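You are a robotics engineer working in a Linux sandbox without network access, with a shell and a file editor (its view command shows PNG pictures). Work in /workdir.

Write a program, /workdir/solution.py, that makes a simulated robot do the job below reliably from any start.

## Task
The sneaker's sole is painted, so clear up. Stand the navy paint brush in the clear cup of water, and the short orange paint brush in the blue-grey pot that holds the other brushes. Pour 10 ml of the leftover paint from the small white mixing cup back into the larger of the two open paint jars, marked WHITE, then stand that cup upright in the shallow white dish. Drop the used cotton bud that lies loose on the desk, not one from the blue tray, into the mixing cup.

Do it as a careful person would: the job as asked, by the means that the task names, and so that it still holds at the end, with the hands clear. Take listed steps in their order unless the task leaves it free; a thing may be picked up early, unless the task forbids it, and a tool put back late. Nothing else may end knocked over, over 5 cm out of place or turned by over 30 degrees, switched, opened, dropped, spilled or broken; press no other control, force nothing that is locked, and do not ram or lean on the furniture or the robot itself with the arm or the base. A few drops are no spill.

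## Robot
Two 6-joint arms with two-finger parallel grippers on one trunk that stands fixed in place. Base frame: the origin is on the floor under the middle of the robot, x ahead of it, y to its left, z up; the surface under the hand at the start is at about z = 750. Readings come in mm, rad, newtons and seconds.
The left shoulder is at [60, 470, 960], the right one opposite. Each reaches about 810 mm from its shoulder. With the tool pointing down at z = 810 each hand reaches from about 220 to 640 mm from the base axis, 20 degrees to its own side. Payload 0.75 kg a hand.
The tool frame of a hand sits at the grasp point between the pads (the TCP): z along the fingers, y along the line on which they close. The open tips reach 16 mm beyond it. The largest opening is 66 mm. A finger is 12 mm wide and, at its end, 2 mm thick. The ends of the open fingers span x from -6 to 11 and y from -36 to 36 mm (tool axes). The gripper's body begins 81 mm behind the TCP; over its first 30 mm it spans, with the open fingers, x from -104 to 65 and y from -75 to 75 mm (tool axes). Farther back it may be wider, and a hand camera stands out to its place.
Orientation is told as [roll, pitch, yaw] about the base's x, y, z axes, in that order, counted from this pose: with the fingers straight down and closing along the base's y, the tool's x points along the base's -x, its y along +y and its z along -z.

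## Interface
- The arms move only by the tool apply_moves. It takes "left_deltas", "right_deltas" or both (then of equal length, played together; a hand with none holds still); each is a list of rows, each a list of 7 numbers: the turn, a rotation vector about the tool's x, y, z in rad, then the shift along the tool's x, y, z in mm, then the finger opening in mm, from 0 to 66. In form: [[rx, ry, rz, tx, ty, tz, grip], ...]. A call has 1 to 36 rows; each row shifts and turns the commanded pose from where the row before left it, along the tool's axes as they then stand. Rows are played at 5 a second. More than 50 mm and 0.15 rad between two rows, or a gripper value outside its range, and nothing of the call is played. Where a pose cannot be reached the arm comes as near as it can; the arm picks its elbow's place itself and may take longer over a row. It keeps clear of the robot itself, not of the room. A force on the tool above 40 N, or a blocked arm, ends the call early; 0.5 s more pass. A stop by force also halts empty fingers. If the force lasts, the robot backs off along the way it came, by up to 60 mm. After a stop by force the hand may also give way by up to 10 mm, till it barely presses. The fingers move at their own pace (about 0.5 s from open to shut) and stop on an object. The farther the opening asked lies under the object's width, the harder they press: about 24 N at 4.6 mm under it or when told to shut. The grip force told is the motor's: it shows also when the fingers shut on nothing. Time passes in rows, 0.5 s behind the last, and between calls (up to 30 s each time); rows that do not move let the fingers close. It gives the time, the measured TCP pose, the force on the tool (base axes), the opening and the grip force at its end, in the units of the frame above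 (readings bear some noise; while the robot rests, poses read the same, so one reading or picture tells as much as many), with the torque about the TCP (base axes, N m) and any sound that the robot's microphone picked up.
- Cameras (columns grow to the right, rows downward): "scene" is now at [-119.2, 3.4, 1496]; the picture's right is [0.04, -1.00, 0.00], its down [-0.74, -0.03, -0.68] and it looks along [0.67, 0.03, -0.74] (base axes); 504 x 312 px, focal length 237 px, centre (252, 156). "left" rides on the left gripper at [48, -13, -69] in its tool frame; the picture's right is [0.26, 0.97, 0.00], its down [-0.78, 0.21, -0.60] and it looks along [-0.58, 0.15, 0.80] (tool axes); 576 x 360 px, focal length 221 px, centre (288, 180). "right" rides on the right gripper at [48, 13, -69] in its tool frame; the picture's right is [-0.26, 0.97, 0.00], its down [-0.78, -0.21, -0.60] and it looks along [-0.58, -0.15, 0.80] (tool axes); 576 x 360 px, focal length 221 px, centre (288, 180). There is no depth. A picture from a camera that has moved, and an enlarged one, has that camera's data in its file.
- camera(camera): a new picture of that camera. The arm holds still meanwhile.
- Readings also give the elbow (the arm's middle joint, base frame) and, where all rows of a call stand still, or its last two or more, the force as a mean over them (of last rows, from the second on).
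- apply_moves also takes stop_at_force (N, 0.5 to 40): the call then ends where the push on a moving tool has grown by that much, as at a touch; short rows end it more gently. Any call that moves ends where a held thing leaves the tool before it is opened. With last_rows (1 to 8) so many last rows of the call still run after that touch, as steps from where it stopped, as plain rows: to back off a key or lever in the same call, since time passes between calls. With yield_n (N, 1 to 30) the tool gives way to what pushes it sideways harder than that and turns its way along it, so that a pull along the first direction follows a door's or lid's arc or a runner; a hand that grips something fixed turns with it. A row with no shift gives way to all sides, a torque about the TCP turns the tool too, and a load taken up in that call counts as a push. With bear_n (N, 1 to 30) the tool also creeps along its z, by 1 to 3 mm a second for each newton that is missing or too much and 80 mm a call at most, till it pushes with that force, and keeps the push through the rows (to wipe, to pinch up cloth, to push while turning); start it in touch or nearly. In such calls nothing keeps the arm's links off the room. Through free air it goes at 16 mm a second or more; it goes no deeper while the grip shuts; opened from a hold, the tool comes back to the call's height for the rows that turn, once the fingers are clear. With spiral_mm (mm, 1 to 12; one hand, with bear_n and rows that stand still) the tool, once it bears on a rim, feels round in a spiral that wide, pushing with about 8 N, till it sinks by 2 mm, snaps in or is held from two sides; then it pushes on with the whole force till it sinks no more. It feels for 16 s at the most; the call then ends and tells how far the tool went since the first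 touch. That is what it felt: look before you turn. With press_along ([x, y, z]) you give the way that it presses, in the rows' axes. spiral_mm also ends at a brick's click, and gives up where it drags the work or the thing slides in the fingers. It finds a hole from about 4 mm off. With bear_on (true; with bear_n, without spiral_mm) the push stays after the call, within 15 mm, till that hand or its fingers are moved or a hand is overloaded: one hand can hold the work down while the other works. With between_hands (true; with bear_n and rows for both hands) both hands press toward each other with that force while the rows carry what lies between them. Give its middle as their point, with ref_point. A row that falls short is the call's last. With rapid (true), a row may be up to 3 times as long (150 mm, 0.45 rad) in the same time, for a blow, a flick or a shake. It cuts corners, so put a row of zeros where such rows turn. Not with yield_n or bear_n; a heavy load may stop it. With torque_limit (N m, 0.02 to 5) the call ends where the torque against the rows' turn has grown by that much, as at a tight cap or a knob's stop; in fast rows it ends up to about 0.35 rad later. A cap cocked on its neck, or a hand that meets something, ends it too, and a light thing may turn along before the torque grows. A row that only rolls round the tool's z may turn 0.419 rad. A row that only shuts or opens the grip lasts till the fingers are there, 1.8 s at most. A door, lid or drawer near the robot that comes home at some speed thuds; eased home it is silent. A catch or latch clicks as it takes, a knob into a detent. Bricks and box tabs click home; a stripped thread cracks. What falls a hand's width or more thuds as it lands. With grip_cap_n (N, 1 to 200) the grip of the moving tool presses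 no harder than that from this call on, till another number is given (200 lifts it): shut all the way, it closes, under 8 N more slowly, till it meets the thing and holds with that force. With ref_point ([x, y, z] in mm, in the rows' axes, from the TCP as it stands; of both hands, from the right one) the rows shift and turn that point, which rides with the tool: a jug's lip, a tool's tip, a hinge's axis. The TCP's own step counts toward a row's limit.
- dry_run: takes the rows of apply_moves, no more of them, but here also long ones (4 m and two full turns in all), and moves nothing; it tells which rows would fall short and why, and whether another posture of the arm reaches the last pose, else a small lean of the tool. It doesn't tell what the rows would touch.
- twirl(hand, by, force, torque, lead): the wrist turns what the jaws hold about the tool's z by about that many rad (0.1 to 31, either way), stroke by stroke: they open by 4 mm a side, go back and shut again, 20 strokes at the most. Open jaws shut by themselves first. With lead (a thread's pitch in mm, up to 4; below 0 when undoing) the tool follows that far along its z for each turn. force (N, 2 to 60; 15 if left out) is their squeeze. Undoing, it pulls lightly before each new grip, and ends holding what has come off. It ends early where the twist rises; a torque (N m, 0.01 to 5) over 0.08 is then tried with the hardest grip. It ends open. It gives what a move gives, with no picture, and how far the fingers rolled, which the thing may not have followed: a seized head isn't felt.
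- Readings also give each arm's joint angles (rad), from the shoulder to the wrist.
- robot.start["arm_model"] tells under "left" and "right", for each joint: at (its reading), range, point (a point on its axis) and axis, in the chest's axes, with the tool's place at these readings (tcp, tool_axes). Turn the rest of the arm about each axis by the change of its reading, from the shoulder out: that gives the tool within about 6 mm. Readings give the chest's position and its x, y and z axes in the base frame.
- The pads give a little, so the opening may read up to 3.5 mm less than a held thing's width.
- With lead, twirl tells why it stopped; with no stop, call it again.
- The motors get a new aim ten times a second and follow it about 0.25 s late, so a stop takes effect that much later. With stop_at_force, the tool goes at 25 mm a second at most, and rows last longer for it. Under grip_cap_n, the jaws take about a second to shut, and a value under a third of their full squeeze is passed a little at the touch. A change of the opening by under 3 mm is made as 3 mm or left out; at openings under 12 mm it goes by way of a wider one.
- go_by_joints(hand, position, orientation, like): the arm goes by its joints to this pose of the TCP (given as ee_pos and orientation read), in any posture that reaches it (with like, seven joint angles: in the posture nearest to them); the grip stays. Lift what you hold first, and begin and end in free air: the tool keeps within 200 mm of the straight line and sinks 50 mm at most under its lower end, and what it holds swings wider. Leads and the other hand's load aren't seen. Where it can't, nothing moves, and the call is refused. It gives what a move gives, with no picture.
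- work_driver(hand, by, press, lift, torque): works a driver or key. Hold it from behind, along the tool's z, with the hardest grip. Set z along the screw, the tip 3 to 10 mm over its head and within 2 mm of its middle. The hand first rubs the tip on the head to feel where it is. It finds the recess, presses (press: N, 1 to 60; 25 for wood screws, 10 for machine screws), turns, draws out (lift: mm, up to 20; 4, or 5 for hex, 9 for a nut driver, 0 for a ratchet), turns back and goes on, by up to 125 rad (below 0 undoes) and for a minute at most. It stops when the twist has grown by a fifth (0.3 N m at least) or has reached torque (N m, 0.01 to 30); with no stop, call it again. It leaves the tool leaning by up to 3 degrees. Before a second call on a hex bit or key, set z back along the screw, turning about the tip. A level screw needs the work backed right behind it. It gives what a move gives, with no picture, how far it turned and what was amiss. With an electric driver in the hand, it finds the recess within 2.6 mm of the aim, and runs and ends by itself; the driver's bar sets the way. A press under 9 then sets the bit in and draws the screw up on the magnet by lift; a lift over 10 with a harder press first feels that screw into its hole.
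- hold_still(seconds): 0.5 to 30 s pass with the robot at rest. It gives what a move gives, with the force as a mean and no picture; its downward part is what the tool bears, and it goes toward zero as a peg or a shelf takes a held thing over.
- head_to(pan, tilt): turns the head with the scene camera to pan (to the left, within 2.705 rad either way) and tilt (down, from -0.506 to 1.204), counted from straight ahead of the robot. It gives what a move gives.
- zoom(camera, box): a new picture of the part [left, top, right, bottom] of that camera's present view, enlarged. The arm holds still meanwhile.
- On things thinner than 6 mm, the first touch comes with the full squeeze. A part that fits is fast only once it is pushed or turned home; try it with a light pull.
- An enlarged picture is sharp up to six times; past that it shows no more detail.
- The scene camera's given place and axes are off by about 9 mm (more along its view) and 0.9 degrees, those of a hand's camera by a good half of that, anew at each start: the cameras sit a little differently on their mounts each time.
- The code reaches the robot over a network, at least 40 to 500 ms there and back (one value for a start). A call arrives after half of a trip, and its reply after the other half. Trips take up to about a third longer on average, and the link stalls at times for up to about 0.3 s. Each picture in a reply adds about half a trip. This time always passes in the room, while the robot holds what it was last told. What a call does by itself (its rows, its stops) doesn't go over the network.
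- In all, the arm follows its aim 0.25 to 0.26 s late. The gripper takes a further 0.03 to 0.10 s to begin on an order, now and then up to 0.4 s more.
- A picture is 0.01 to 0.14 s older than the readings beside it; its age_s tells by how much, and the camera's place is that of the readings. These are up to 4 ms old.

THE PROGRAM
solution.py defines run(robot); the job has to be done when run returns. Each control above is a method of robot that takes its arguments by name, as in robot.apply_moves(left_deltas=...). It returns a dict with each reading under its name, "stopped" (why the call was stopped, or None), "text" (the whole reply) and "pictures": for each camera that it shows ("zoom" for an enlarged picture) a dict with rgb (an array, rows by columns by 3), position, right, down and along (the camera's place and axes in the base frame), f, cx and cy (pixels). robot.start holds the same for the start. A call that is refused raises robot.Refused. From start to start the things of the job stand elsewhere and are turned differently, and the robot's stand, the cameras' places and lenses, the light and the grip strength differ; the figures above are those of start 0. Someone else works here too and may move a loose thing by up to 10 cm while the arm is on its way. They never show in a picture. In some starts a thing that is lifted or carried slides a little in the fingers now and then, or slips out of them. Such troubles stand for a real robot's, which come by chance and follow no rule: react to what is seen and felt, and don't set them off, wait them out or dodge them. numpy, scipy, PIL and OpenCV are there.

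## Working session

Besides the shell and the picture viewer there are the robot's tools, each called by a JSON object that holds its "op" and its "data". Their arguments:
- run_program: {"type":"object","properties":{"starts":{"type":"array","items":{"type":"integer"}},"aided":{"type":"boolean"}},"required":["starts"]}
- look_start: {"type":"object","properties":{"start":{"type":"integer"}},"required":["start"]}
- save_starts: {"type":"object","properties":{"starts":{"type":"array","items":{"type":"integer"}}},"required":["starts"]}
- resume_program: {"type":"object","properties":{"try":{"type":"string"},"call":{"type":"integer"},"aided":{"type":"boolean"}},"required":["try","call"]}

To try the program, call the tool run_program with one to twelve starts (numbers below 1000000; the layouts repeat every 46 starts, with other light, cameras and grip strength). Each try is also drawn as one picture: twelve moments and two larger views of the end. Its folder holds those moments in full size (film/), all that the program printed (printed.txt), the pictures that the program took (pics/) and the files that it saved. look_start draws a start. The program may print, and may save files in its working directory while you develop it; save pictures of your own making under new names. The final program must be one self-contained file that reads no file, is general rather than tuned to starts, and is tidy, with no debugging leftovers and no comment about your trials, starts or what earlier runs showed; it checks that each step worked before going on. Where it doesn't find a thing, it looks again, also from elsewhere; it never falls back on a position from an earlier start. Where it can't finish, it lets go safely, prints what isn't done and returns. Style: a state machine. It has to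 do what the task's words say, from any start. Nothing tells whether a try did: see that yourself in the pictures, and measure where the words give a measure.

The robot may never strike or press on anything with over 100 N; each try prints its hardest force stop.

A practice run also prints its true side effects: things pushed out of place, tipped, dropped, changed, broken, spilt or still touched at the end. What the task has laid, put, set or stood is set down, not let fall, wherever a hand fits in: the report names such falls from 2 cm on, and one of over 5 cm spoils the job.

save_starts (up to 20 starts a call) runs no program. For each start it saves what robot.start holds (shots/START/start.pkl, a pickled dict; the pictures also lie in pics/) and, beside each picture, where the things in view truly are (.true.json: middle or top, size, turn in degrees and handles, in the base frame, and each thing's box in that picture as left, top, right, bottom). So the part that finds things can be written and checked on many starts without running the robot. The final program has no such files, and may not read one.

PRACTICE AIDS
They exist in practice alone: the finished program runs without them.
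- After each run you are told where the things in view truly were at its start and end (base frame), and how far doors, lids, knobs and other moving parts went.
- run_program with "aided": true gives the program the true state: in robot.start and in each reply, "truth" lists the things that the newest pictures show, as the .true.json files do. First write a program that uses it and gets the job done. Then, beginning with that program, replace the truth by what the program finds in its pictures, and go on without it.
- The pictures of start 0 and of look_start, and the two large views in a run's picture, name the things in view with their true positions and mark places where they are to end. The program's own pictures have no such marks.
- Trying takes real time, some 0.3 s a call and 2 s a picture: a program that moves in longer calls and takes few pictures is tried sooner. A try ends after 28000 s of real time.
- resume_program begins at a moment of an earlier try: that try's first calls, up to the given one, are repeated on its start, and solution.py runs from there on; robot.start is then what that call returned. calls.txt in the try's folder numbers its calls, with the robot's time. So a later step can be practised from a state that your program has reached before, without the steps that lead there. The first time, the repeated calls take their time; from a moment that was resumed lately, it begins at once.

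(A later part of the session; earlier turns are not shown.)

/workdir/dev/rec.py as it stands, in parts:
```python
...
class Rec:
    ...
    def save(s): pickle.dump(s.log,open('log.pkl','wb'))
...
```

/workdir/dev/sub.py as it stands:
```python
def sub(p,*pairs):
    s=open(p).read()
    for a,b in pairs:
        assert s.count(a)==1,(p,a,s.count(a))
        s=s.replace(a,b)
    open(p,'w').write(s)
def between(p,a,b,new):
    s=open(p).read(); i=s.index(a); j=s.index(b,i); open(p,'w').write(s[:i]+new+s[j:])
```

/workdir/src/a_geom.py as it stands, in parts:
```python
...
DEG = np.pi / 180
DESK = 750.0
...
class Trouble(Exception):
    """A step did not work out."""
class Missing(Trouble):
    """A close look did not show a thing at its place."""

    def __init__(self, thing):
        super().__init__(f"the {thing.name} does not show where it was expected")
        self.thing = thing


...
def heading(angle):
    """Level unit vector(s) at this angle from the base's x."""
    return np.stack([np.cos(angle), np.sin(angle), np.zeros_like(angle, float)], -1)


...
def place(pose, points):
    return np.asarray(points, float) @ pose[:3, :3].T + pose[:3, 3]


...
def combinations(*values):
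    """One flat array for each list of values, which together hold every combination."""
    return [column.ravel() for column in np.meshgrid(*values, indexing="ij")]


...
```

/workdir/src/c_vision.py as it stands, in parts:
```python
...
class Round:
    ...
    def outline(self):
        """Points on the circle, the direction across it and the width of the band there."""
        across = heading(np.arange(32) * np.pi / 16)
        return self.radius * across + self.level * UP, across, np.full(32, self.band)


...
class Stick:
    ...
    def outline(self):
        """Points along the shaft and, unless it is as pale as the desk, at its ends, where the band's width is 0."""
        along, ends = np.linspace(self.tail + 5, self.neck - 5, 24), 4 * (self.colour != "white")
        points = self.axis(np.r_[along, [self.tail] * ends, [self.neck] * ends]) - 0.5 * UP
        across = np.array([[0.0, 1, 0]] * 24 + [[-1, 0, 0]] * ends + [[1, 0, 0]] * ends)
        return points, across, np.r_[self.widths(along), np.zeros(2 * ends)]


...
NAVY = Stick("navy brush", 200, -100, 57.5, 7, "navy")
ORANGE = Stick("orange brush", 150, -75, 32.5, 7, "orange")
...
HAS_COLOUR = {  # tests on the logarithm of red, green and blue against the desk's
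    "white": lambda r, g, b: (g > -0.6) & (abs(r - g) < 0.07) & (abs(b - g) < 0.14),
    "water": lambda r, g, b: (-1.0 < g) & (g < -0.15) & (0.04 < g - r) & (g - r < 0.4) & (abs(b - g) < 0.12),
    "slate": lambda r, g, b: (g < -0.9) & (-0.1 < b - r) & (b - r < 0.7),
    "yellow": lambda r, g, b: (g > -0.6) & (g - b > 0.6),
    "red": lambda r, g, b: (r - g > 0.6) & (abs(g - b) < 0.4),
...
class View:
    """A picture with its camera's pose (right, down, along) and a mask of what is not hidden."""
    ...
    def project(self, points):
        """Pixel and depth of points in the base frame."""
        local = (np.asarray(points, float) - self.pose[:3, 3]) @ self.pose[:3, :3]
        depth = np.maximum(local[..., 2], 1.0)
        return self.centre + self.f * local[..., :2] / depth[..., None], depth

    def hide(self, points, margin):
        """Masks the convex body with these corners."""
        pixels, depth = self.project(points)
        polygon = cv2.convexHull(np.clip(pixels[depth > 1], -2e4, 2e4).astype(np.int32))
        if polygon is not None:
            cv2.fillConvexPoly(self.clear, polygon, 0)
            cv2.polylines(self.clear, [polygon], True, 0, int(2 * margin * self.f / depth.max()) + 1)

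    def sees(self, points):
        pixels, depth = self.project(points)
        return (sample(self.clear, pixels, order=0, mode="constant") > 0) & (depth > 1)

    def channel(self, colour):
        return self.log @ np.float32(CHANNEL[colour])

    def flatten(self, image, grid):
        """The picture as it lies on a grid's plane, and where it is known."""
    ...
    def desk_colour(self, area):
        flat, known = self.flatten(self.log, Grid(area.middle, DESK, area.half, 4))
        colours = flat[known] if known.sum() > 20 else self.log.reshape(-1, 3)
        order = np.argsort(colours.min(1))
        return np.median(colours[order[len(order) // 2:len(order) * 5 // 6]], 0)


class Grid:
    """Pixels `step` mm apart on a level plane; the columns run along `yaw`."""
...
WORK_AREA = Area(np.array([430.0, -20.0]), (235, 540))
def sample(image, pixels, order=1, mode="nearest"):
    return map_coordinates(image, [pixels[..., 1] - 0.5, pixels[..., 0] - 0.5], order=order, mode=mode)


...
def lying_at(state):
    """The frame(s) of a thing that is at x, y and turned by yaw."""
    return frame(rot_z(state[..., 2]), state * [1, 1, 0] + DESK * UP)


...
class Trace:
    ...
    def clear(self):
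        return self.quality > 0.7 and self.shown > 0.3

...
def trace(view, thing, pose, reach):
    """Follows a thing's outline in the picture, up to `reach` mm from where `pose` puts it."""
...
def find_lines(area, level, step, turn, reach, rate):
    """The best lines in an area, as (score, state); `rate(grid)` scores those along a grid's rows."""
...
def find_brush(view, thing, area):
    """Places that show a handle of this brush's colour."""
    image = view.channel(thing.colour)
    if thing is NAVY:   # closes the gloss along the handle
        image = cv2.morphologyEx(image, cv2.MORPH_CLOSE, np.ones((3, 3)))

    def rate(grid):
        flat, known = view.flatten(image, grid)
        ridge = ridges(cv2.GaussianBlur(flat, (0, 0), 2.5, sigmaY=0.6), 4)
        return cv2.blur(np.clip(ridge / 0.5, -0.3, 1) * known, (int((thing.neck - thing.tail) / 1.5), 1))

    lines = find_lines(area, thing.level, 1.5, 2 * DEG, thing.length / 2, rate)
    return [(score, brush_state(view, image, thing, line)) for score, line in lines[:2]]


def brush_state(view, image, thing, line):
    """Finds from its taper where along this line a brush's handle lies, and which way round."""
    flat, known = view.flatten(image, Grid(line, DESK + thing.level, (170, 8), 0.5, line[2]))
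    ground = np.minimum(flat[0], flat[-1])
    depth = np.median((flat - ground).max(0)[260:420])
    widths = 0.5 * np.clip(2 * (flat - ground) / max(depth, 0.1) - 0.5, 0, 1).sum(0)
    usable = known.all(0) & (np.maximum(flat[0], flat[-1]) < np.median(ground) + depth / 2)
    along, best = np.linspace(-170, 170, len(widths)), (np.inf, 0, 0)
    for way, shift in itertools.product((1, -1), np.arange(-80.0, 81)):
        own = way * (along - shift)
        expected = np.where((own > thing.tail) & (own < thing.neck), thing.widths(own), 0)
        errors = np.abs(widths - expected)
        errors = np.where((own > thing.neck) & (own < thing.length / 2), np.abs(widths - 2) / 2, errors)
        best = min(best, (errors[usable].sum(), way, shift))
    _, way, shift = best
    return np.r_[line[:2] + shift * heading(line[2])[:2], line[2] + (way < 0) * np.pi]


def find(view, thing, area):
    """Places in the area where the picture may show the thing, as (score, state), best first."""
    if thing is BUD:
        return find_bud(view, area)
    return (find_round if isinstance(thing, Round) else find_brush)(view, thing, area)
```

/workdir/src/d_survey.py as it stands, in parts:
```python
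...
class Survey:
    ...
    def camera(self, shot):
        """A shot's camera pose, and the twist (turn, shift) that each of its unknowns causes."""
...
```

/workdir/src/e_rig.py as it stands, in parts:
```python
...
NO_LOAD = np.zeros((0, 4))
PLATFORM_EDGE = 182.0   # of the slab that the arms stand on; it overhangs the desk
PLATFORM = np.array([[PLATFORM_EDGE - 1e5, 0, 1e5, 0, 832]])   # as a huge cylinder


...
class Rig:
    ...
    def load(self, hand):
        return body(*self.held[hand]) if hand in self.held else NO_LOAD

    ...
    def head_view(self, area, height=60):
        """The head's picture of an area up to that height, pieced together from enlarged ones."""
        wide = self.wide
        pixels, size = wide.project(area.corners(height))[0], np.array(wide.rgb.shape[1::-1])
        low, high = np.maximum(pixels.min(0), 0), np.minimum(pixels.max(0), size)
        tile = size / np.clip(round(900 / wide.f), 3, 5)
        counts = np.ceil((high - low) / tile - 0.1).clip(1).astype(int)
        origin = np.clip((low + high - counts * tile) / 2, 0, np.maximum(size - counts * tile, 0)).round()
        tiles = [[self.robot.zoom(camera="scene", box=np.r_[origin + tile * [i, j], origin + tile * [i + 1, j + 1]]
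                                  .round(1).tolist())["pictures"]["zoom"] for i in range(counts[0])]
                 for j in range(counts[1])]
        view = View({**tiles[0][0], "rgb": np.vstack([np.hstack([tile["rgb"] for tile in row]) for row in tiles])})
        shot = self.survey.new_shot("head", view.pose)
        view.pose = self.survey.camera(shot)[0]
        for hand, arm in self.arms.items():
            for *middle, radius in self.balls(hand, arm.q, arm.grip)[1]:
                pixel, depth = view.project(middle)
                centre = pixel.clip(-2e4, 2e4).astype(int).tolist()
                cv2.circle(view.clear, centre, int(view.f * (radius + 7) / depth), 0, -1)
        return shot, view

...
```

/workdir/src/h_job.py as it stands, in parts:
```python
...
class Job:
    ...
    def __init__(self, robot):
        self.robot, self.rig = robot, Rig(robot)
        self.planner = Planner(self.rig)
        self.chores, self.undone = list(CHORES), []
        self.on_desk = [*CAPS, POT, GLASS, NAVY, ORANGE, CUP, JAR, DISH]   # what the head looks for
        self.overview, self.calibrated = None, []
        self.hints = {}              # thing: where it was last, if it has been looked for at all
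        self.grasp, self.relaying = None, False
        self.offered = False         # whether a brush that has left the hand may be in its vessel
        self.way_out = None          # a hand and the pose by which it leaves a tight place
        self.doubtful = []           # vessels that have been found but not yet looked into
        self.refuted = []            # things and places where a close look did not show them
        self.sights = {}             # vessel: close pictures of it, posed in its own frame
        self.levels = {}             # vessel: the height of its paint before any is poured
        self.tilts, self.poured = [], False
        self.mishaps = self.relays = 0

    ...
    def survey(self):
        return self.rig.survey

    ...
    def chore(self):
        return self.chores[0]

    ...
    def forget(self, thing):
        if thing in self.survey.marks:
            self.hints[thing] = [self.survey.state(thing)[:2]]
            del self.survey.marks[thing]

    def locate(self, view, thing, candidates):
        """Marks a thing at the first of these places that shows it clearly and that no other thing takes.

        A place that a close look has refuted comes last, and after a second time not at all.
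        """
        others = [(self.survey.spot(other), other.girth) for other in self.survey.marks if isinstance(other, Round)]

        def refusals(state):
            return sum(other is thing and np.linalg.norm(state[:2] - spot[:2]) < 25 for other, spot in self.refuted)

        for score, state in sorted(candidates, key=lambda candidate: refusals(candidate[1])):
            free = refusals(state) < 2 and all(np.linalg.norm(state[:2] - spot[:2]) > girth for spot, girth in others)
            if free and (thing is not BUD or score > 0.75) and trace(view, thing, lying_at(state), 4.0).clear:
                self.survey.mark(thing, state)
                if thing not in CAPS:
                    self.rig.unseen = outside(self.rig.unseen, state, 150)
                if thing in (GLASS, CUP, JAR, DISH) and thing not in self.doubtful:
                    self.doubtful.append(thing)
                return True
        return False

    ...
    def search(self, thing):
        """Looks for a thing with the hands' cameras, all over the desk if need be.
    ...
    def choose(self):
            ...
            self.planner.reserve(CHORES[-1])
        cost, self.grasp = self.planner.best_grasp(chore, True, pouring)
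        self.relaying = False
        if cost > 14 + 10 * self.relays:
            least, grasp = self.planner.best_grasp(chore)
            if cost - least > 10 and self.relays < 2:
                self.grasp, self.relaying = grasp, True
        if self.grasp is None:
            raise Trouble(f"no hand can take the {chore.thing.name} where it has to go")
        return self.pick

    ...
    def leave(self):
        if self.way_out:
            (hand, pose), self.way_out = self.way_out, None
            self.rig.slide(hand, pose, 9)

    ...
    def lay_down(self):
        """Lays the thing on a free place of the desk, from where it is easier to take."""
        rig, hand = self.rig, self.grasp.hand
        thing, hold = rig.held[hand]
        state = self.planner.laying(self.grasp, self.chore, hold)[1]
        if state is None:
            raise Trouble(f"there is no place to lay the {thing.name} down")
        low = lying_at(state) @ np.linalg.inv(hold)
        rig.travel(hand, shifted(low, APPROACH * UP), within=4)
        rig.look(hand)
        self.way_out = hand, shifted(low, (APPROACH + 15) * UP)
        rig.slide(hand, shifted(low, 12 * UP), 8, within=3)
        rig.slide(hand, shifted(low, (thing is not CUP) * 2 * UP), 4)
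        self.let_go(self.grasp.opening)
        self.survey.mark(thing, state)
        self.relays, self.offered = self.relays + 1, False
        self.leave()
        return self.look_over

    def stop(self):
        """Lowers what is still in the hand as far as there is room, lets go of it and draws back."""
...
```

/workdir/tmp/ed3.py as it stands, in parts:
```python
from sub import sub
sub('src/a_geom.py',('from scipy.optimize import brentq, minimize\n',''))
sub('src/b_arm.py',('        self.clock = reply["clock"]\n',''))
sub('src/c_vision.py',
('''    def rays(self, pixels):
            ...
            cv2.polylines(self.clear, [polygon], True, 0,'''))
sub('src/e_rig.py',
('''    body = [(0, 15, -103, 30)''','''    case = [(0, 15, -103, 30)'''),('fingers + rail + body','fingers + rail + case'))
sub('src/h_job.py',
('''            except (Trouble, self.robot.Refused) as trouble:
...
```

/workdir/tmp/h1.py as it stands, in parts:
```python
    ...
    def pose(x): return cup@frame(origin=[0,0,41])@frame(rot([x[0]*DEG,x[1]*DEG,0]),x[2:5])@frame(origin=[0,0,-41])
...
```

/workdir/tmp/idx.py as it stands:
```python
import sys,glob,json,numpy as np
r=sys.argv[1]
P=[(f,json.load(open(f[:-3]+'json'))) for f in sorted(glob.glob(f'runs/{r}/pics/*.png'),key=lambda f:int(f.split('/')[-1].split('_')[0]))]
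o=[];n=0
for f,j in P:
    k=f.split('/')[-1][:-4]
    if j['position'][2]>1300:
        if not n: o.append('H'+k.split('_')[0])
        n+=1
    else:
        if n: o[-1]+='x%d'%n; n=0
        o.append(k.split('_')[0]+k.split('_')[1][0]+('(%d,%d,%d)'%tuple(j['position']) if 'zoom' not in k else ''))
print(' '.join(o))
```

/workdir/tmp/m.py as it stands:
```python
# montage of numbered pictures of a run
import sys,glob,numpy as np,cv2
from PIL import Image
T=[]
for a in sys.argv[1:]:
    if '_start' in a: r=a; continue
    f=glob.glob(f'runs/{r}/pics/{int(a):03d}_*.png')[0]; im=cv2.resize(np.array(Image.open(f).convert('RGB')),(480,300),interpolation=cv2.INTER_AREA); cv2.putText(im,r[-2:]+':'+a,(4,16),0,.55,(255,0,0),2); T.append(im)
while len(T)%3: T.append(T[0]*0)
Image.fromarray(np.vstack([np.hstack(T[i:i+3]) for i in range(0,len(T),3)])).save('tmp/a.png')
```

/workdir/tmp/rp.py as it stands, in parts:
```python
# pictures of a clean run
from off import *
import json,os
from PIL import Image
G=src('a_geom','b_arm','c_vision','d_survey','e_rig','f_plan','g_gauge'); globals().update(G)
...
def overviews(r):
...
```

```bash
cd /workdir && cat > tmp/t3.py <<'EOF'
from rp import *
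D=pickle.load(open('/workdir/tmp/dirs.pkl','rb'))
def new_state(view, image, thing, line, A=2.0, B=1.0):
    grid=Grid(line, DESK + thing.level, (170, 8), 0.5, line[2])
    flat, known = view.flatten(image, grid)
    gray = view.flatten(view.channel("white"), grid)[0]
    ground, lit = np.minimum(flat[0], flat[-1]), np.minimum(gray[0], gray[-1])
    depth = np.median((flat - ground).max(0)[260:420])
    widths = 0.5 * np.clip(2 * (flat - ground) / max(depth, 0.1) - 0.5, 0, 1).sum(0)
    present = np.tanh((lit - gray.min(0)) / 0.3)
    usable = known.all(0) & (np.maximum(flat[0], flat[-1]) < np.median(ground) + depth / 2) & (lit > np.percentile(lit,75) - 0.8)
    along, out = np.linspace(-170, 170, len(widths)), []
    for way in (1,-1):
        best=(np.inf,0)
        for shift in np.arange(-80.0, 81):
            own = way * (along - shift)
            errors = np.select([(own < thing.tail) | (own > thing.length / 2), own < thing.neck],
                               [widths + B*present, np.abs(widths - thing.widths(own))], A * (1 - present)+np.abs(widths-2)/2)
            best=min(best,(errors[usable].sum(),shift))
        out.append(best)
    return out,present,widths,usable
if __name__=='__main__':
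  R=[]
  for r,k,p,st,t in D:
    v=View(p); th=(NAVY,ORANGE)[k]; image=v.channel(th.colour)
    if k==0: image=cv2.morphologyEx(image, cv2.MORPH_CLOSE, np.ones((3, 3)))
    line=np.r_[st[:2]+(th.tail+th.neck)/2*heading(st[2])[:2],st[2]+np.pi*(np.cos(st[2]-t[2])<0)]
    row=[]
    for A,B in((0,0),(2,1),(3,2)):
        o=new_state(v,image,th,line,A,B)[0]; row+=[o[1][0]-o[0][0],o[0][1]+(line[:2]-t[:2])@heading(line[2])[:2]]
    R.append((r,k,np.array(row)))
  for k in(0,1):
    for c in(0,2,4):
        M=sorted([(round(x[2][c]),x[0]) for x in R if x[1]==k]); print(k,c,M[:6],M[len(M)//2][0],np.percentile([x[2][c+1] for x in R if x[1]==k],[0,10,50,90,100]))
EOF
./py tmp/t3.py
```

```text
0 0 [(72, '023_start29'), (88, '025_start57'), (101, '031_start75'), (115, '021_start16'), (116, '031_start72'), (126, '020_start7')] 217 [-28.47 -14.43   1.56  17.09  23.33]
0 2 [(71, '023_start29'), (96, '025_start57'), (100, '031_start75'), (130, '014_start1'), (136, '025_start54'), (143, '020_start7')] 240 [-29.47 -15.44   1.25  17.05  23.33]
0 4 [(70, '023_start29'), (97, '025_start57'), (100, '031_start75'), (122, '014_start1'), (123, '031_start73'), (131, '025_start54')] 241 [-34.47 -15.44   0.93  14.83  23.33]
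1 0 [(39, '022_start23'), (57, '030_start69'), (66, '032_start30'), (107, '025_start54'), (111, '019_start8'), (112, '020_start8')] 256 [-18.49  -8.98   2.85  15.06  26.86]
1 2 [(83, '022_start23'), (105, '030_start69'), (107, '025_start54'), (111, '019_start8'), (111, '020_start8'), (112, '032_start34')] 306 [-18.49  -9.45   2.31  14.17  25.86]
1 4 [(92, '032_start34'), (107, '025_start54'), (110, '019_start8'), (111, '020_start8'), (140, '022_start23'), (157, '031_start73')] 312 [-18.49  -9.45   2.31  13.57  25.86]
```

```bash
cd /workdir && cat > tmp/t4.py <<'EOF'
from t3 import *
R=[]
for d in sorted(glob.glob('/workdir/runs/02[459]_start*/log.pkl')+glob.glob('/workdir/runs/030_start*/log.pkl')):
    L=pickle.load(open(d,'rb')); r=d.split('/')[-2]
    for i,(n,k,o) in enumerate(L):
        N=o.get('note') or {}
        if n!='camera' or 'clear' not in N or 'pose' not in N: continue
        p=list(o['pictures'].values())[0]
        for kk,th in enumerate((NAVY,ORANGE)):
            if th.name not in N['marks'] or N['held']: continue
            v=View(p); v.pose=N['pose']; v.clear=np.unpackbits(N['clear'])[:v.clear.size].reshape(v.clear.shape)
            st=N['marks'][th.name]; tr=trace(v,th,lying_at(st),4.)
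            if not tr.clear or tr.shown<.6 or np.linalg.norm(v.pose[:2,3]-st[:2])>260: continue
            image=v.channel(th.colour)
            if kk==0: image=cv2.morphologyEx(image, cv2.MORPH_CLOSE, np.ones((3, 3)))
            line=np.r_[st[:2]+(th.tail+th.neck)/2*heading(st[2])[:2],st[2]]
            old=brush_state(v,image,th,line); o2=new_state(v,image,th,line)[0]
            R.append((r,i,kk,o['tag'].split(':')[0],np.cos(old[2]-st[2])>0,o2[1][0]-o2[0][0],o2[0][1]+(th.tail+th.neck)/2,(old[:2]-st[:2])@heading(st[2])[:2]))
for kk in(0,1):
  for tag in sorted({x[3] for x in R}):
    S=[x for x in R if x[2]==kk and x[3]==tag]
    if S: print(kk,tag,len(S),'old wrong',sum(not x[4] for x in S),'new wrong',[(x[0],x[1],round(x[5])) for x in S if x[5]<20],np.percentile([x[6] for x in S],[0,50,100]),np.percentile([x[7] for x in S],[0,50,100]))
EOF
time ./py tmp/t4.py
```

```text
0 pick 26 old wrong 7 new wrong [('024_start46', 115, -45), ('024_start51', 115, -13), ('024_start51', 118, -24), ('025_start52', 118, -89), ('025_start53', 116, -15), ('025_start56', 111, -86), ('029_start62', 115, -16), ('029_start64', 112, 17), ('029_start65', 116, -23), ('030_start46', 115, -49)] [-47.25 -15.25   2.75] [-72.25 -15.75   5.75]
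1 examine 32 old wrong 2 new wrong [('025_start55', 53, -41), ('025_start55', 85, -153), ('029_start58', 73, 1)] [-42.25  -0.25  41.75] [-3.25 -0.25  8.75]
1 pick 31 old wrong 1 new wrong [('025_start52', 118, 12), ('025_start55', 170, -49)] [-41.25   1.75  41.75] [-37.25   1.75   6.75]
1 search 4 old wrong 0 new wrong [] [-1.25  0.25  2.75] [-0.25  0.25  2.75]
1 verify_stick 1 old wrong 0 new wrong [] [-1.25 -1.25 -1.25] [-1.25 -1.25 -1.25]
real	0m7.941s
user	0m5.793s
sys	0m1.900s
```

```bash
cd /workdir && cat > tmp/e1.py <<'EOF'
from sub import sub
s=open('src/c_vision.py').read()
a=s.index('def brush_state'); b=s.index('def find(view')
s=s[:a]+'''def brush_state(view, image, thing, line):
    """Finds from its taper and its ferrule where along this line a brush lies, and which way round."""
    strip, known = view.flatten(np.dstack([image, view.channel("white")]),
                                Grid(line, DESK + thing.level, (170, 8), 0.5, line[2]))
    (flat, gray), (ground, light) = strip.transpose(2, 0, 1), np.minimum(strip[0], strip[-1]).T
    depth = np.median((flat - ground).max(0)[260:420])
    widths = 0.5 * np.clip(2 * (flat - ground) / max(depth, 0.1) - 0.5, 0, 1).sum(0)
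    dark = np.tanh((light - gray.min(0)) / 0.3)
    usable = known.all(0) & (np.maximum(flat[0], flat[-1]) < np.median(ground) + depth / 2) \\
        & (light > np.percentile(light, 75) - 0.8)
    way, shift = combinations((1, -1), np.arange(-80.0, 81))
    own = way[:, None] * (np.linspace(-170, 170, len(widths)) - shift[:, None])
    errors = np.select([np.abs(own) > thing.length / 2, own < thing.neck],
                       [widths + dark, np.abs(widths - thing.widths(own))], np.abs(widths - 2) / 2 + 2 * (1 - dark))
    best = np.argmin(errors @ usable)
    return np.r_[line[:2] + shift[best] * heading(line[2])[:2], line[2] + (way[best] < 0) * np.pi]


'''+s[b:]
open('src/c_vision.py','w').write(s)
EOF
./py tmp/e1.py; cat > tmp/t5.py <<'EOF'
from rp import *
D=pickle.load(open('/workdir/tmp/dirs.pkl','rb')); C=[[],[]]
for r,k,p,st,t in D:
    v=View(p); th=(NAVY,ORANGE)[k]; image=v.channel(th.colour)
    if k==0: image=cv2.morphologyEx(image, cv2.MORPH_CLOSE, np.ones((3, 3)))
    line=np.r_[st[:2]+(th.tail+th.neck)/2*heading(st[2])[:2],st[2]]
    n=brush_state(v,image,th,line)
    if np.cos(n[2]-t[2])<0 or (np.linalg.norm(n[:2]-st[:2])>4): print(r,k,n,st,t)
    px=v.project(place(lying_at(n),th.outline()[0]))[0]
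    c=np.array([np.median(sample(v.log[...,i],px)) for i in range(3)])-v.desk_colour(WORK_AREA); C[k].append(np.r_[c[1],c[0]-c[2],c[2]-c[1],HAS_COLOUR[th.colour](*c)])
for c in C: print(np.percentile(c,[0,5,50,95,100],axis=0))
EOF
./py tmp/t5.py; ./py tmp/idx.py 032_start31 | cut -c600-1500
```

```text
019_start7 0 [ 255.44 -298.43    5.59] [ 259.46 -301.81    5.59] [ 269.   -318.     -0.68]
021_start16 0 [ 263.58 -348.73    5.62] [ 269.3  -353.2     5.62] [ 268.   -363.     -0.63]
022_start22 0 [ 281.65 -334.74    5.93] [ 287.53 -336.88    5.93] [ 301.   -348.     -0.35]
023_start22 0 [ 281.65 -334.74    5.93] [ 287.53 -336.88    5.93] [ 301.   -348.     -0.35]
025_start55 1 [243.96  18.02   6.25] [249.71  17.82   3.11] [242.  -5.   0.]
[[-1.63 -0.4   0.05  1.  ]
 [-1.57 -0.4   0.12  1.  ]
 [-1.4  -0.3   0.28  1.  ]
 [-0.75 -0.13  0.38  1.  ]
 [-0.17 -0.04  0.38  1.  ]]
[[-0.91  0.52 -0.85  0.  ]
 [-0.79  0.63 -0.79  0.  ]
 [-0.55  0.95 -0.59  1.  ]
 [-0.37  1.17 -0.37  1.  ]
 [-0.33  1.25 -0.27  1.  ]]
97,283,937) 149z 153l(270,303,884) 154z 157l(189,208,885) 158z 165r(250,-351,893) 184r(255,-350,908) 189r(346,-22,893) H197x6 206r(220,-41,859) 225r(226,-36,876) 228r(400,-208,1065) H229x2 238r(400,-179,1037) 239z H242x6 254r(320,-158,893) 272r(319,-154,906) 275r(304,-84,890) H283x6 292r(278,-144,878) 307r(276,-144,889) 312r(534,-367,1046) H313x2 322r(439,-326,1070) 323z H326x6 334l(360,89,857) 344l(360,93,862) 347l(382,337,866) 350l(385,307,911) 351z 354l(396,252,912) 355z 360l(415,190,914) 363l(416,188,915) 370l(386,307,912) 371z 375l(342,406,852) 378l(327,379,901) 379z 384l(292,318,863) 392l(214,264,933) 393z H396x6 405r(439,-94,883) 421r(436,-95,877) 424r(263,180,849) H425x2 434r(211,112,903) 435z 438r(248,104,898) 439z H442
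```

```bash
cd /workdir && cat > tmp/e1.py <<'EOF'
from sub import sub
sub('src/c_vision.py',
("""    lines = find_lines(area, thing.level, 1.5, 2 * DEG, thing.length / 2, rate)
    return [(score, brush_state(view, image, thing, line)) for score, line in lines[:2]]
""",
"""    found, desk = [], view.desk_colour(area)
    for score, line in find_lines(area, thing.level, 1.5, 2 * DEG, thing.length / 2, rate)[:3]:
        state = brush_state(view, image, thing, line)
        handle = view.project(place(lying_at(state), thing.outline()[0]))[0]
        tint = [np.median(sample(view.log[..., k], handle)) - desk[k] for k in range(3)]
        if HAS_COLOUR["warm"](*tint) == (thing is ORANGE):
            found.append((score, state))
    return found[:2]
"""))
EOF
./py tmp/e1.py; for s in 32 34; do ./py tmp/idx.py 032_start$s | cut -c480-1000; done; for s in 33 37; do ./py tmp/idx.py 032_start$s | rev | cut -c1-520 | rev; done
```

```text
r(509,-179,958) 122z 125r(441,-332,1067) 126z 130r(462,-121,945) 131z 136r(325,-489,861) 152r(323,-484,874) H157x6 165r(328,-422,900) 182r(328,-419,915) 187r(501,-189,1001) H188x2 197r(424,-141,1021) 198z H201x6 211r(215,-155,882) 227r(217,-156,893) 232r(542,-380,1056) H233x1 236r(549,-369,1063) H237x2 246r(440,-329,1075) 247z H251x6 259l(284,110,878) 268l(281,112,888) 271l(207,-61,890) 275l(236,-31,926) 276z 280l(274,9,925) 281z 285l(326,60,907) 288l(325,60,908) 295l(235,-33,926) 296z 300l(202,-61,892) 304l(232,-30
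2,-143,963) 120z 123r(443,-281,1062) 124z 130l(441,104,963) 131z 137r(238,-416,862) 153r(242,-415,888) H158x6 167r(267,-338,893) 186r(266,-340,904) 192r(473,-171,983) H193x2 202r(394,-111,1018) 203z H207x6 215r(373,-50,871) 235r(372,-53,874) 239r(539,-306,1050) H240x2 249r(440,-279,1074) 250z H254x6 262l(307,48,883) 270l(309,49,888) 273l(463,261,886) 276l(434,238,917) 277z 281l(392,200,914) 282z 286l(344,151,905) 289l(343,148,907) 296l(434,238,916) 297z 301l(407,255,858) 305l(378,244,896) 306z 310l(320,205,872) 319lbash: rev: command not found
bash: rev: command not found
Exception ignored on flushing sys.stdout:
BrokenPipeError: [Errno 32] Broken pipe
bash: rev: command not found
bash: rev: command not found
Exception ignored on flushing sys.stdout:
BrokenPipeError: [Errno 32] Broken pipe
```

```bash
cd /workdir && for s in 33 37; do ./py tmp/idx.py 032_start$s | tail -c 520; done; ./py tmp/m.py 032_start32 136 152 165 032_start34 137 153 167
```

```text
3l(258,79,875) 276l(276,107,916) 277z 280l(302,151,918) 281z 286l(339,210,918) 289l(339,213,916) 296l(271,102,914) 297z 301l(234,205,861) 304l(254,226,903) 306z 309l(305,275,874) 317l(300,349,933) 318z H322x6 332r(541,-114,831) 350r(539,-115,838) H354x6 363r(463,-135,940) 364z 367r(494,-155,940) 368z 371r(540,-109,825) 388r(545,-107,782) H392x6 400r(464,-114,950) 401z 405r(556,-130,844) 423r(551,-134,832) 427r(236,65,848) H434x6 442l(233,40,852) 459l(232,47,853) 462l(350,353,962) H463x2 472l(302,346,969) 473z H476
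10,-147,1031) 167z H171x6 179r(327,28,858) 195r(328,25,863) 198r(552,-344,1059) H199x2 209r(443,-325,1073) 210z H213x6 222l(298,22,868) 229l(299,22,872) 233l(464,272,874) 236l(449,241,922) 237z 240l(414,188,919) 241z 246l(377,126,918) 249l(374,122,918) 256l(441,238,918) 257z 261l(435,265,862) 265l(409,243,906) 266z 269l(343,217,876) 278l(247,204,933) 279z H282x6 290r(491,-67,847) 306r(489,-66,808) H311x6 319r(459,-104,941) 320z 323r(492,-48,847) 344r(488,-52,833) 349r(323,159,951) H350x2 358r(239,71,931) 359z H363
```

View /workdir/tmp/a.png

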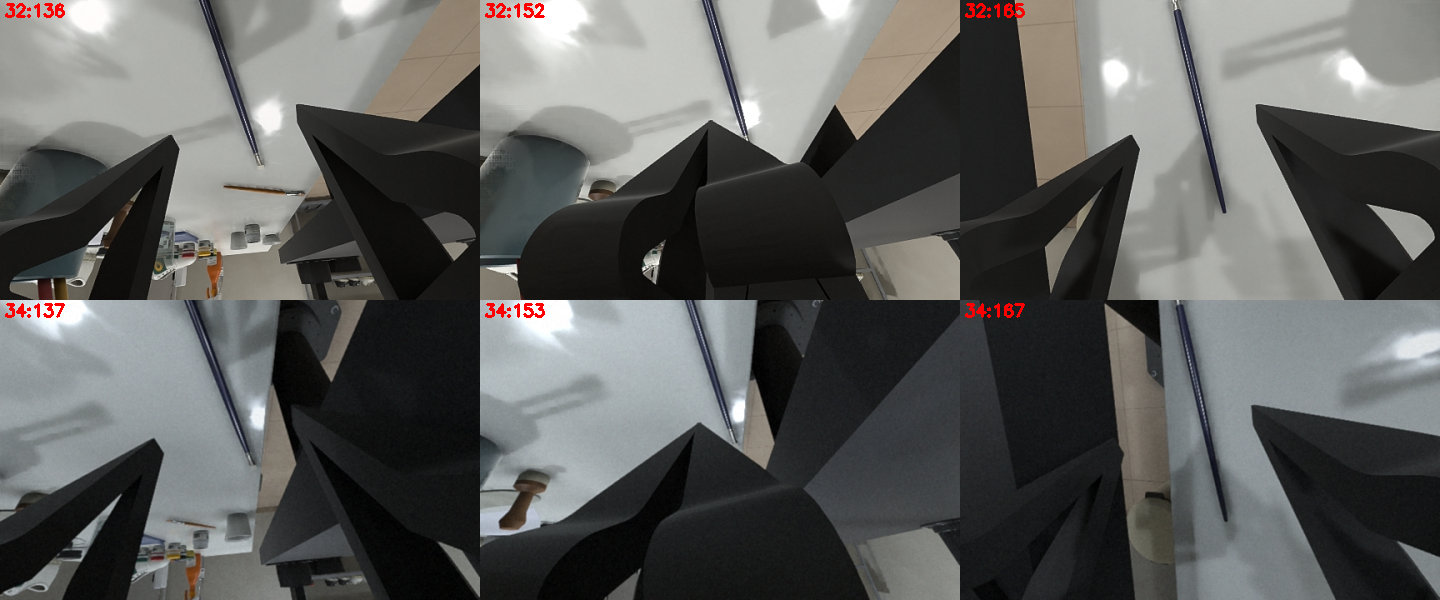

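```bash
cd /workdir && ./py tmp/m.py 032_start33 332 350 371 388 405 423 032_start37 290 306 323
```

```text
(no output)
```

View /workdir/tmp/a.png

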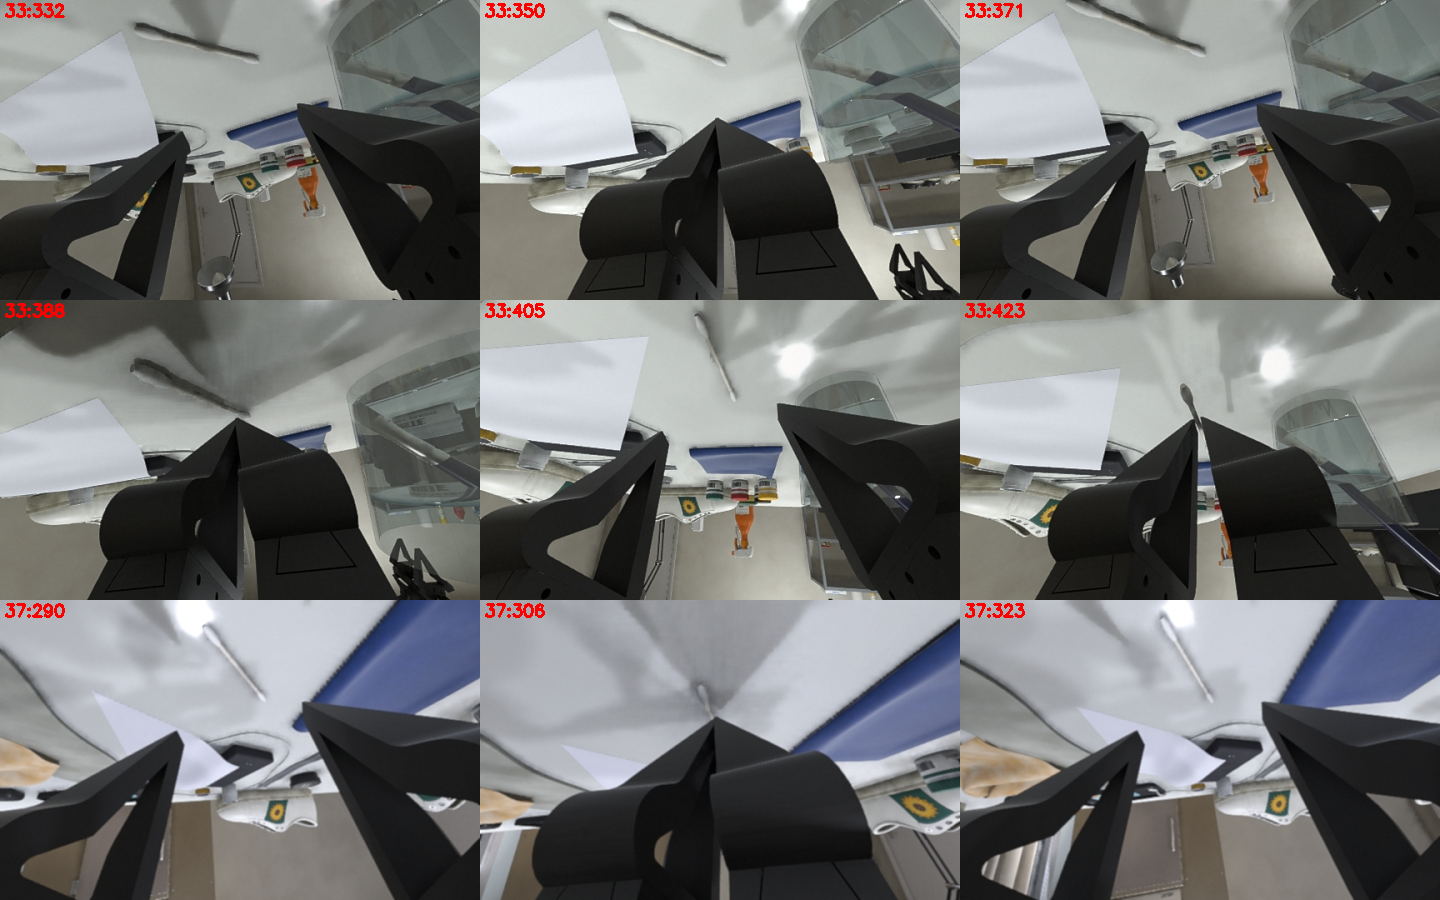

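```bash
cd /workdir && cat > tmp/gr.py <<'EOF'
import glob,re,sys,collections
R=[]
for f in sorted(glob.glob('runs/0*/dbg.txt')):
    if not int(sys.argv[1])<=int(f[5:8]): continue
    t=open(f).read()
    for m in re.finditer(r'grasp (\w+) (relay)? tilt (\S+) bank (\S+) skew (\S+) \S+\n== pick:(\w+)[^\n]*\n((?:   [^\n]*\n)*)',t):
        b=m.group(7)
        if m.group(6)=='cup' or 'shut' not in b: continue
        R.append((m.group(6),int(m.group(3)),int(m.group(4)),int(m.group(5)),re.findall(r'touch (\S+)',b),re.search(r'width (\S+) force (\[.*?\]) toe z (\S+)',b).groups(),'!!' in b,f[5:16]))
for x in R:
    if x[6]: print(x)
C=collections.Counter((x[0],abs(x[1])>=29,x[6]) for x in R); print(sorted(C.items()))
import numpy as np
print(np.percentile([float(x[5][2])-float(x[4][-1]) for x in R if not x[6]],[0,10,50,90,100]),np.percentile([float(x[4][-1]) for x in R if not x[6]],[0,10,50,90,100]))
EOF
./py tmp/gr.py 20
```

```text
('bud', 30, 0, 10, ['-1.0'], ('0.0', '[-10.  -11.1   3.8]', '0.8'), True, '020_start8/')
('navy', -30, 0, 0, ['-1.2'], ('4.9', '[-10.1 -11.9   3.5]', '-1.1'), True, '021_start18')
('bud', 10, -10, 20, ['0.3', '0.5'], ('0.0', '[-1.4  0.9  6.5]', '4.7'), True, '022_start19')
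('bud', 29, -10, 20, ['-0.1', '0.0'], ('0.0', '[-10.6  13.2   4.8]', '4.1'), True, '022_start22')
('bud', 44, -10, 20, ['1.0', '0.9'], ('0.0', '[-6.5 11.6  4.6]', '4.2'), True, '023_start22')
('navy', 20, 0, 0, ['-0.7'], ('4.9', '[ 6.2 -2.   4.3]', '-0.7'), True, '026_start56')
('bud', 0, -10, 60, ['-3.2', '-3.3'], ('0.0', '[-15.4 -10.4   6.3]', '0.9'), True, '028_start58')
('bud', 0, -10, 40, ['-2.3', '-2.1'], ('0.4', '[-1.3 -1.3  4.9]', '2.0'), True, '028_start58')
[(('bud', False, False), 16), (('bud', False, True), 3), (('bud', True, False), 35), (('bud', True, True), 3), (('navy', False, False), 20), (('navy', False, True), 1), (('navy', True, False), 24), (('navy', True, True), 1), (('orange', False, False), 34), (('orange', True, False), 24)]
[-0.3  -0.1   0.1   0.68  1.8 ] [-4.4  -2.08 -0.6   1.    2.3 ]
```

```bash
cd /workdir && cat > tmp/e1.py <<'EOF'
from sub import sub
sub('src/h_job.py',
("""        self.relays, self.offered = self.relays + 1, False
        self.leave()
""",
"""        self.relays, self.offered = self.relays + 1, False
        self.leave()
        if thing in (NAVY, ORANGE):   # in full view it shows best which way round it lies
            self.forget(thing)
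"""))
EOF
./py tmp/e1.py; ./mk; ./py tmp/lint.py; awk 'length>120' solution.py; cat > tmp/t6.py <<'EOF'
from rp import *
for r in ('032_start30','032_start31','031_start71','025_start55'):
    v=View(overviews(r)[0])
    for th in (NAVY,ORANGE): print(r,th.name,[(round(float(s),2),(st*[1,1,1/DEG]).round()) for s,st in find(v,th,WORK_AREA)])
EOF
./py tmp/t6.py
```

```text
once: []
unused top: []
attr never read []
undefined set()
032_start30 navy brush [(1.0, array([ 257., -343.,  116.])), (0.75, array([ 258., -342.,  120.]))]
032_start30 orange brush [(0.75, array([219., -64., 318.])), (0.73, array([ 643., -438.,  170.]))]
032_start31 navy brush [(0.96, array([ 340., -154.,  316.])), (0.95, array([ 244., -356.,  288.]))]
032_start31 orange brush [(1.0, array([ 331., -141.,  316.])), (0.71, array([ 332., -142.,  312.]))]
031_start71 navy brush [(1.0, array([326., -90., 296.])), (0.88, array([ 639., -426.,    0.]))]
031_start71 orange brush [(1.0, array([334.,  52., 166.]))]
025_start55 navy brush [(0.93, array([ 284., -350.,   40.])), (0.54, array([ 283., -349.,   44.]))]
025_start55 orange brush [(0.74, array([244.,  18., 358.])), (0.65, array([ 665., -462.,  352.]))]
```

```bash
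cd /workdir && cat > tmp/t6.py <<'EOF'
from rp import *
for r in ('032_start30','032_start31','031_start71','025_start55'):
    v=View(overviews(r)[0]); desk=v.desk_colour(WORK_AREA)
    for th in (NAVY,ORANGE):
        for s,st in find(v,th,WORK_AREA):
            px=v.project(place(lying_at(st),th.outline()[0]))[0]
            print(r,th.name,round(float(s),2),(st*[1,1,1/DEG]).round(),np.array([np.median(sample(v.log[...,i],px)) for i in range(3)])-desk, round(trace(v,th,lying_at(st),4.).quality,2))
EOF
./py tmp/t6.py
```

```text
032_start30 navy brush 1.0 [ 257. -343.  116.] [-1.39 -1.37 -0.99] 0.88
032_start30 navy brush 0.75 [ 258. -342.  120.] [-0.52 -0.52 -0.46] 0.77
032_start30 orange brush 0.75 [219. -64. 318.] [-0.38 -0.68 -0.97] 0.53
032_start30 orange brush 0.73 [ 643. -438.  170.] [-0.76 -1.04 -1.37] 0.6
032_start31 navy brush 0.96 [ 340. -154.  316.] [-0.75 -0.9  -1.02] 0.8
032_start31 navy brush 0.95 [ 244. -356.  288.] [-1.47 -1.44 -1.13] 0.82
032_start31 orange brush 1.0 [ 331. -141.  316.] [-0.25 -0.65 -1.41] 0.87
032_start31 orange brush 0.71 [ 332. -142.  312.] [-0.15 -0.46 -0.96] 0.65
031_start71 navy brush 1.0 [326. -90. 296.] [-1.55 -1.53 -1.18] 0.95
031_start71 navy brush 0.88 [ 639. -426.    0.] [-1.05 -1.05 -1.02] 0.83
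031_start71 orange brush 1.0 [334.  52. 166.] [-0.27 -0.49 -0.78] 0.99
025_start55 navy brush 0.93 [ 284. -350.   40.] [-1.02 -1.   -0.77] 0.85
025_start55 navy brush 0.54 [ 283. -349.   44.] [-0.97 -0.96 -0.76] 0.6
025_start55 orange brush 0.74 [244.  18. 358.] [-0.22 -0.57 -0.98] 0.54
025_start55 orange brush 0.65 [ 665. -462.  352.] [-0.95 -1.34 -1.87] 0.88
```

```bash
cd /workdir && cat > tmp/e1.py <<'EOF'
from sub import sub
sub('src/c_vision.py',
("""        if HAS_COLOUR["warm"](*tint) == (thing is ORANGE):
""","""        if HAS_COLOUR["navy" if thing is NAVY else "warm"](*tint):
"""))
sub('src/e_rig.py',
("""PLATFORM_EDGE = 182.0   # of the slab that the arms stand on; it overhangs the desk
PLATFORM = np.array([[PLATFORM_EDGE - 1e5, 0, 1e5, 0, 832]])   # as a huge cylinder
""","""PLATFORM_EDGE, PLATFORM_TOP = 182.0, 832.0   # of the slab that the arms stand on; it overhangs the desk
PLATFORM = np.array([[PLATFORM_EDGE - 1e5, 0, 1e5, 0, PLATFORM_TOP]])   # as a huge cylinder
"""),
("""        view.pose = self.survey.camera(shot)[0]
        for hand, arm in self.arms.items():
""","""        view.pose = self.survey.camera(shot)[0]
        view.hide(np.column_stack(combinations((0, PLATFORM_EDGE), (-600, 600), PLATFORM_TOP)), 0)
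        for hand, arm in self.arms.items():
"""))
EOF
./py tmp/e1.py; ./mk; cat > tmp/t6.py <<'EOF'
from rp import *
T=[]
for r in ('032_start30','032_start31','031_start71','025_start55','019_start9','022_start23'):
    v=View(overviews(r)[0]); v.hide(np.column_stack(combinations((0, PLATFORM_EDGE), (-600, 600), PLATFORM_TOP)), 0)
    for th in (NAVY,ORANGE):
        for s,st in find(v,th,WORK_AREA):
            t=trace(v,th,lying_at(st),4.); print(r,th.name,round(float(s),2),(st*[1,1,1/DEG]).round(), round(t.quality,2),round(t.shown,2))
    im=v.rgb.copy(); im[...,2][v.clear==0]=160; y=int(v.project([200,0,750])[0][1]); T.append(cv2.resize(im[y-90:y+20],(1400,100)))
Image.fromarray(np.vstack(T)).save('/workdir/tmp/a.png')
EOF
./py tmp/t6.py
```

```text
032_start30 navy brush 1.0 [ 256. -342.  116.] 0.93 1.0
032_start30 navy brush 0.72 [ 257. -342.  120.] 0.78 1.0
032_start30 orange brush 0.73 [ 643. -438.  170.] 0.6 1.0
032_start31 navy brush 0.95 [ 244. -356.  288.] 1.0 0.78
032_start31 navy brush 0.76 [ 246. -356.  286.] 0.83 0.84
032_start31 orange brush 1.0 [ 331. -141.  316.] 0.87 1.0
032_start31 orange brush 0.71 [ 332. -142.  312.] 0.65 1.0
031_start71 navy brush 1.0 [326. -90. 296.] 0.95 1.0
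031_start71 navy brush 0.88 [ 639. -426.    0.] 0.83 1.0
031_start71 orange brush 1.0 [334.  52. 166.] 0.99 1.0
025_start55 navy brush 0.93 [ 284. -350.   40.] 1.0 0.81
025_start55 navy brush 0.54 [ 283. -349.   44.] 0.7 0.81
025_start55 orange brush 0.71 [244.  18. 358.] 0.99 0.53
025_start55 orange brush 0.65 [ 666. -462.  352.] 0.89 1.0
019_start9 navy brush 0.98 [ 290. -383.   40.] 0.94 0.84
019_start9 navy brush 0.53 [ 277. -397.   44.] 0.65 0.78
019_start9 orange brush 0.78 [253.   4. 358.] 0.95 0.59
019_start9 orange brush 0.61 [254.   4. 356.] 0.94 0.59
022_start23 navy brush 0.88 [ 245. -260.  296.] 1.0 0.69
022_start23 navy brush 0.6 [ 245. -260.  294.] 0.84 0.69
022_start23 orange brush 0.86 [ 264. -105.  340.] 0.99 0.69
022_start23 orange brush 0.68 [ 672. -437.  352.] 0.93 1.0
```

View /workdir/tmp/a.png

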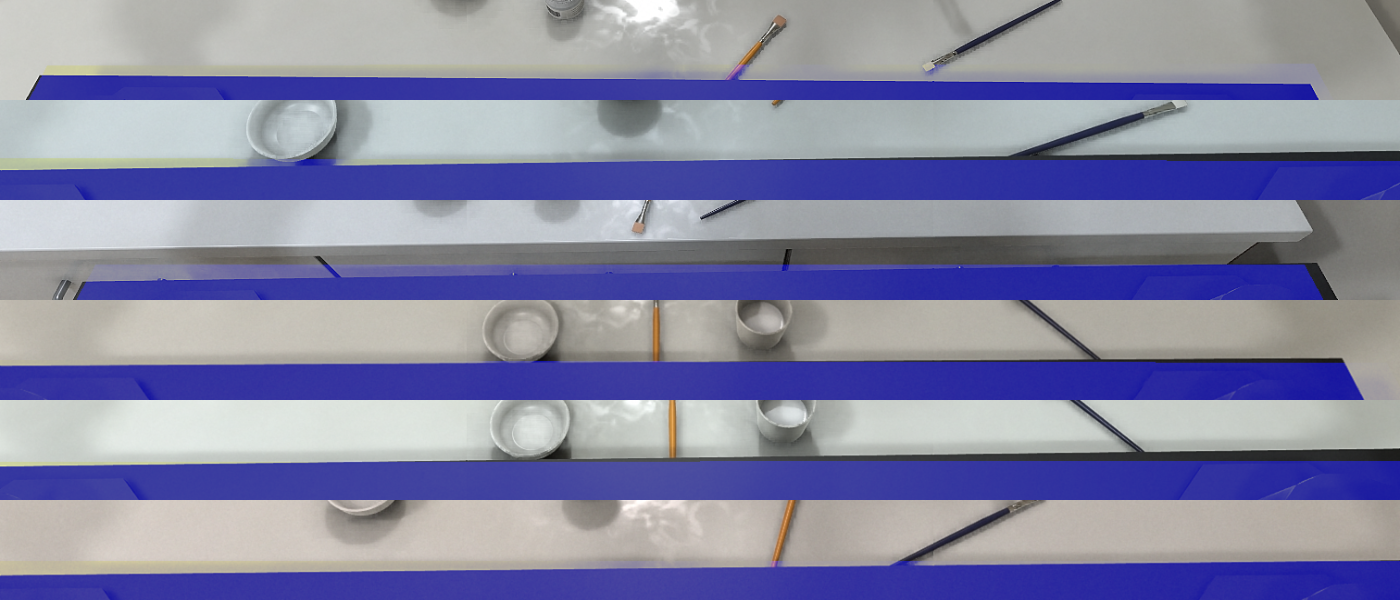

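```bash
cd /workdir && cat > tmp/e1.py <<'EOF'
from sub import sub
s=open('src/c_vision.py').read()
a=s.index('    found, desk = [], view.desk_colour(area)\n    for score, line'); b=s.index('def brush_state')
s=s[:a]+'''    found, desk = [], view.desk_colour(area)
    for score, line in find_lines(area, thing.level, 1.5, 2 * DEG, thing.length / 2, rate)[:8]:
        state = brush_state(view, image, thing, line)
        handle, aside = place(lying_at(state), thing.outline()[0]), 9 * heading(state[2] + np.pi / 2)
        handle = handle[view.sees(handle)]
        if len(handle):
            own, *flanks = (view.colour(handle + way * aside) - desk for way in (0, 1, -1))
            if HAS_COLOUR["navy" if thing is NAVY else "warm"](*own):
                found.append((score * (1 if np.min(flanks) > -0.8 else 0.5), state))
    return sorted(found, key=lambda candidate: -candidate[0])[:2]


'''+s[b:]
open('src/c_vision.py','w').write(s)
sub('src/c_vision.py',
('''    """Places that show a handle of this brush's colour."""''','''    """Places that show a handle of this brush's colour; those off the bare desk count for less."""'''),
("""    def channel(self, colour):
""","""    def colour(self, points):
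        pixels = self.project(points)[0]
        return np.array([np.median(sample(self.log[..., k], pixels)) for k in range(3)])

    def channel(self, colour):
"""))
sub('src/a_geom.py',
('''    """A close look did not show a thing at its place."""

    def __init__(self, thing):
        super().__init__(f"the {thing.name} does not show where it was expected")
''','''    """A thing is not to be had at the place where it was thought to be."""

    def __init__(self, thing, why="does not show"):
        super().__init__(f"the {thing.name} {why} where it was expected")
'''))
sub('src/h_job.py',
("""            raise Trouble(f"no hand can take the {chore.thing.name} where it has to go")
""","""            raise Missing(chore.thing, "cannot be taken")
"""),
("""# things and places where a close look did not show them""","""# things and places where they were not to be had"""),
("""        A place that a close look has refuted comes last""","""        A place that has been refuted comes last"""))
EOF
./py tmp/e1.py; ./mk; ./py tmp/lint.py; awk 'length>120' solution.py; cat > tmp/t7.py <<'EOF'
from rp import *
D=pickle.load(open('/workdir/tmp/dirs.pkl','rb'))[int(sys.argv[1])::2]; second=[]
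for r,k,p,st,t in D:
    v=View(p); th=(NAVY,ORANGE)[k]; v.hide(np.column_stack(combinations((0, PLATFORM_EDGE), (-600, 600), PLATFORM_TOP)), 0)
    F=find(v,th,WORK_AREA); tr=F and trace(v,th,lying_at(F[0][1]),4.)
    if not F or np.linalg.norm(F[0][1][:2]-t[:2])>45 or np.cos(F[0][1][2]-t[2])<.9 or not tr.clear or F[0][0]<.7: print(r,k,F,t,tr and (tr.quality,tr.shown))
    second+=[(round(float(s),2),r,k,x[:2].round()) for s,x in F if np.linalg.norm(x[:2]-t[:2])>60]
print(sorted(second,key=lambda x:-x[0])[:4])
EOF
(./py tmp/t7.py 0 & ./py tmp/t7.py 1; wait)
```

```text
once: []
unused top: []
attr never read []
undefined set()
025_start53 1 [(np.float32(0.3158634), array([ 628.55, -437.32,    6.11])), (np.float32(0.2599539), array([ 622.87, -437.84,    6.11]))] [ 233.   -121.      1.64] (np.float32(0.92299116), np.float64(1.0))
032_start30 1 [(np.float32(0.5356984), array([220.37, -63.62,   5.52])), (np.float32(0.36731812), array([ 643.09, -438.36,    2.97]))] [235.   -71.    -0.68] (np.float32(0.9939489), np.float64(0.34375))
[(0.39, '023_start27', 1, array([ 685., -392.])), (0.37, '032_start30', 1, array([ 643., -438.])), (0.32, '025_start53', 1, array([ 629., -437.])), (0.31, '022_start22', 1, array([ 677., -482.]))]
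[(0.36, '014_start1', 0, array([492., 106.])), (0.35, '014_start2', 0, array([486., 162.])), (0.33, '020_start10', 0, array([445., 102.]))]
```

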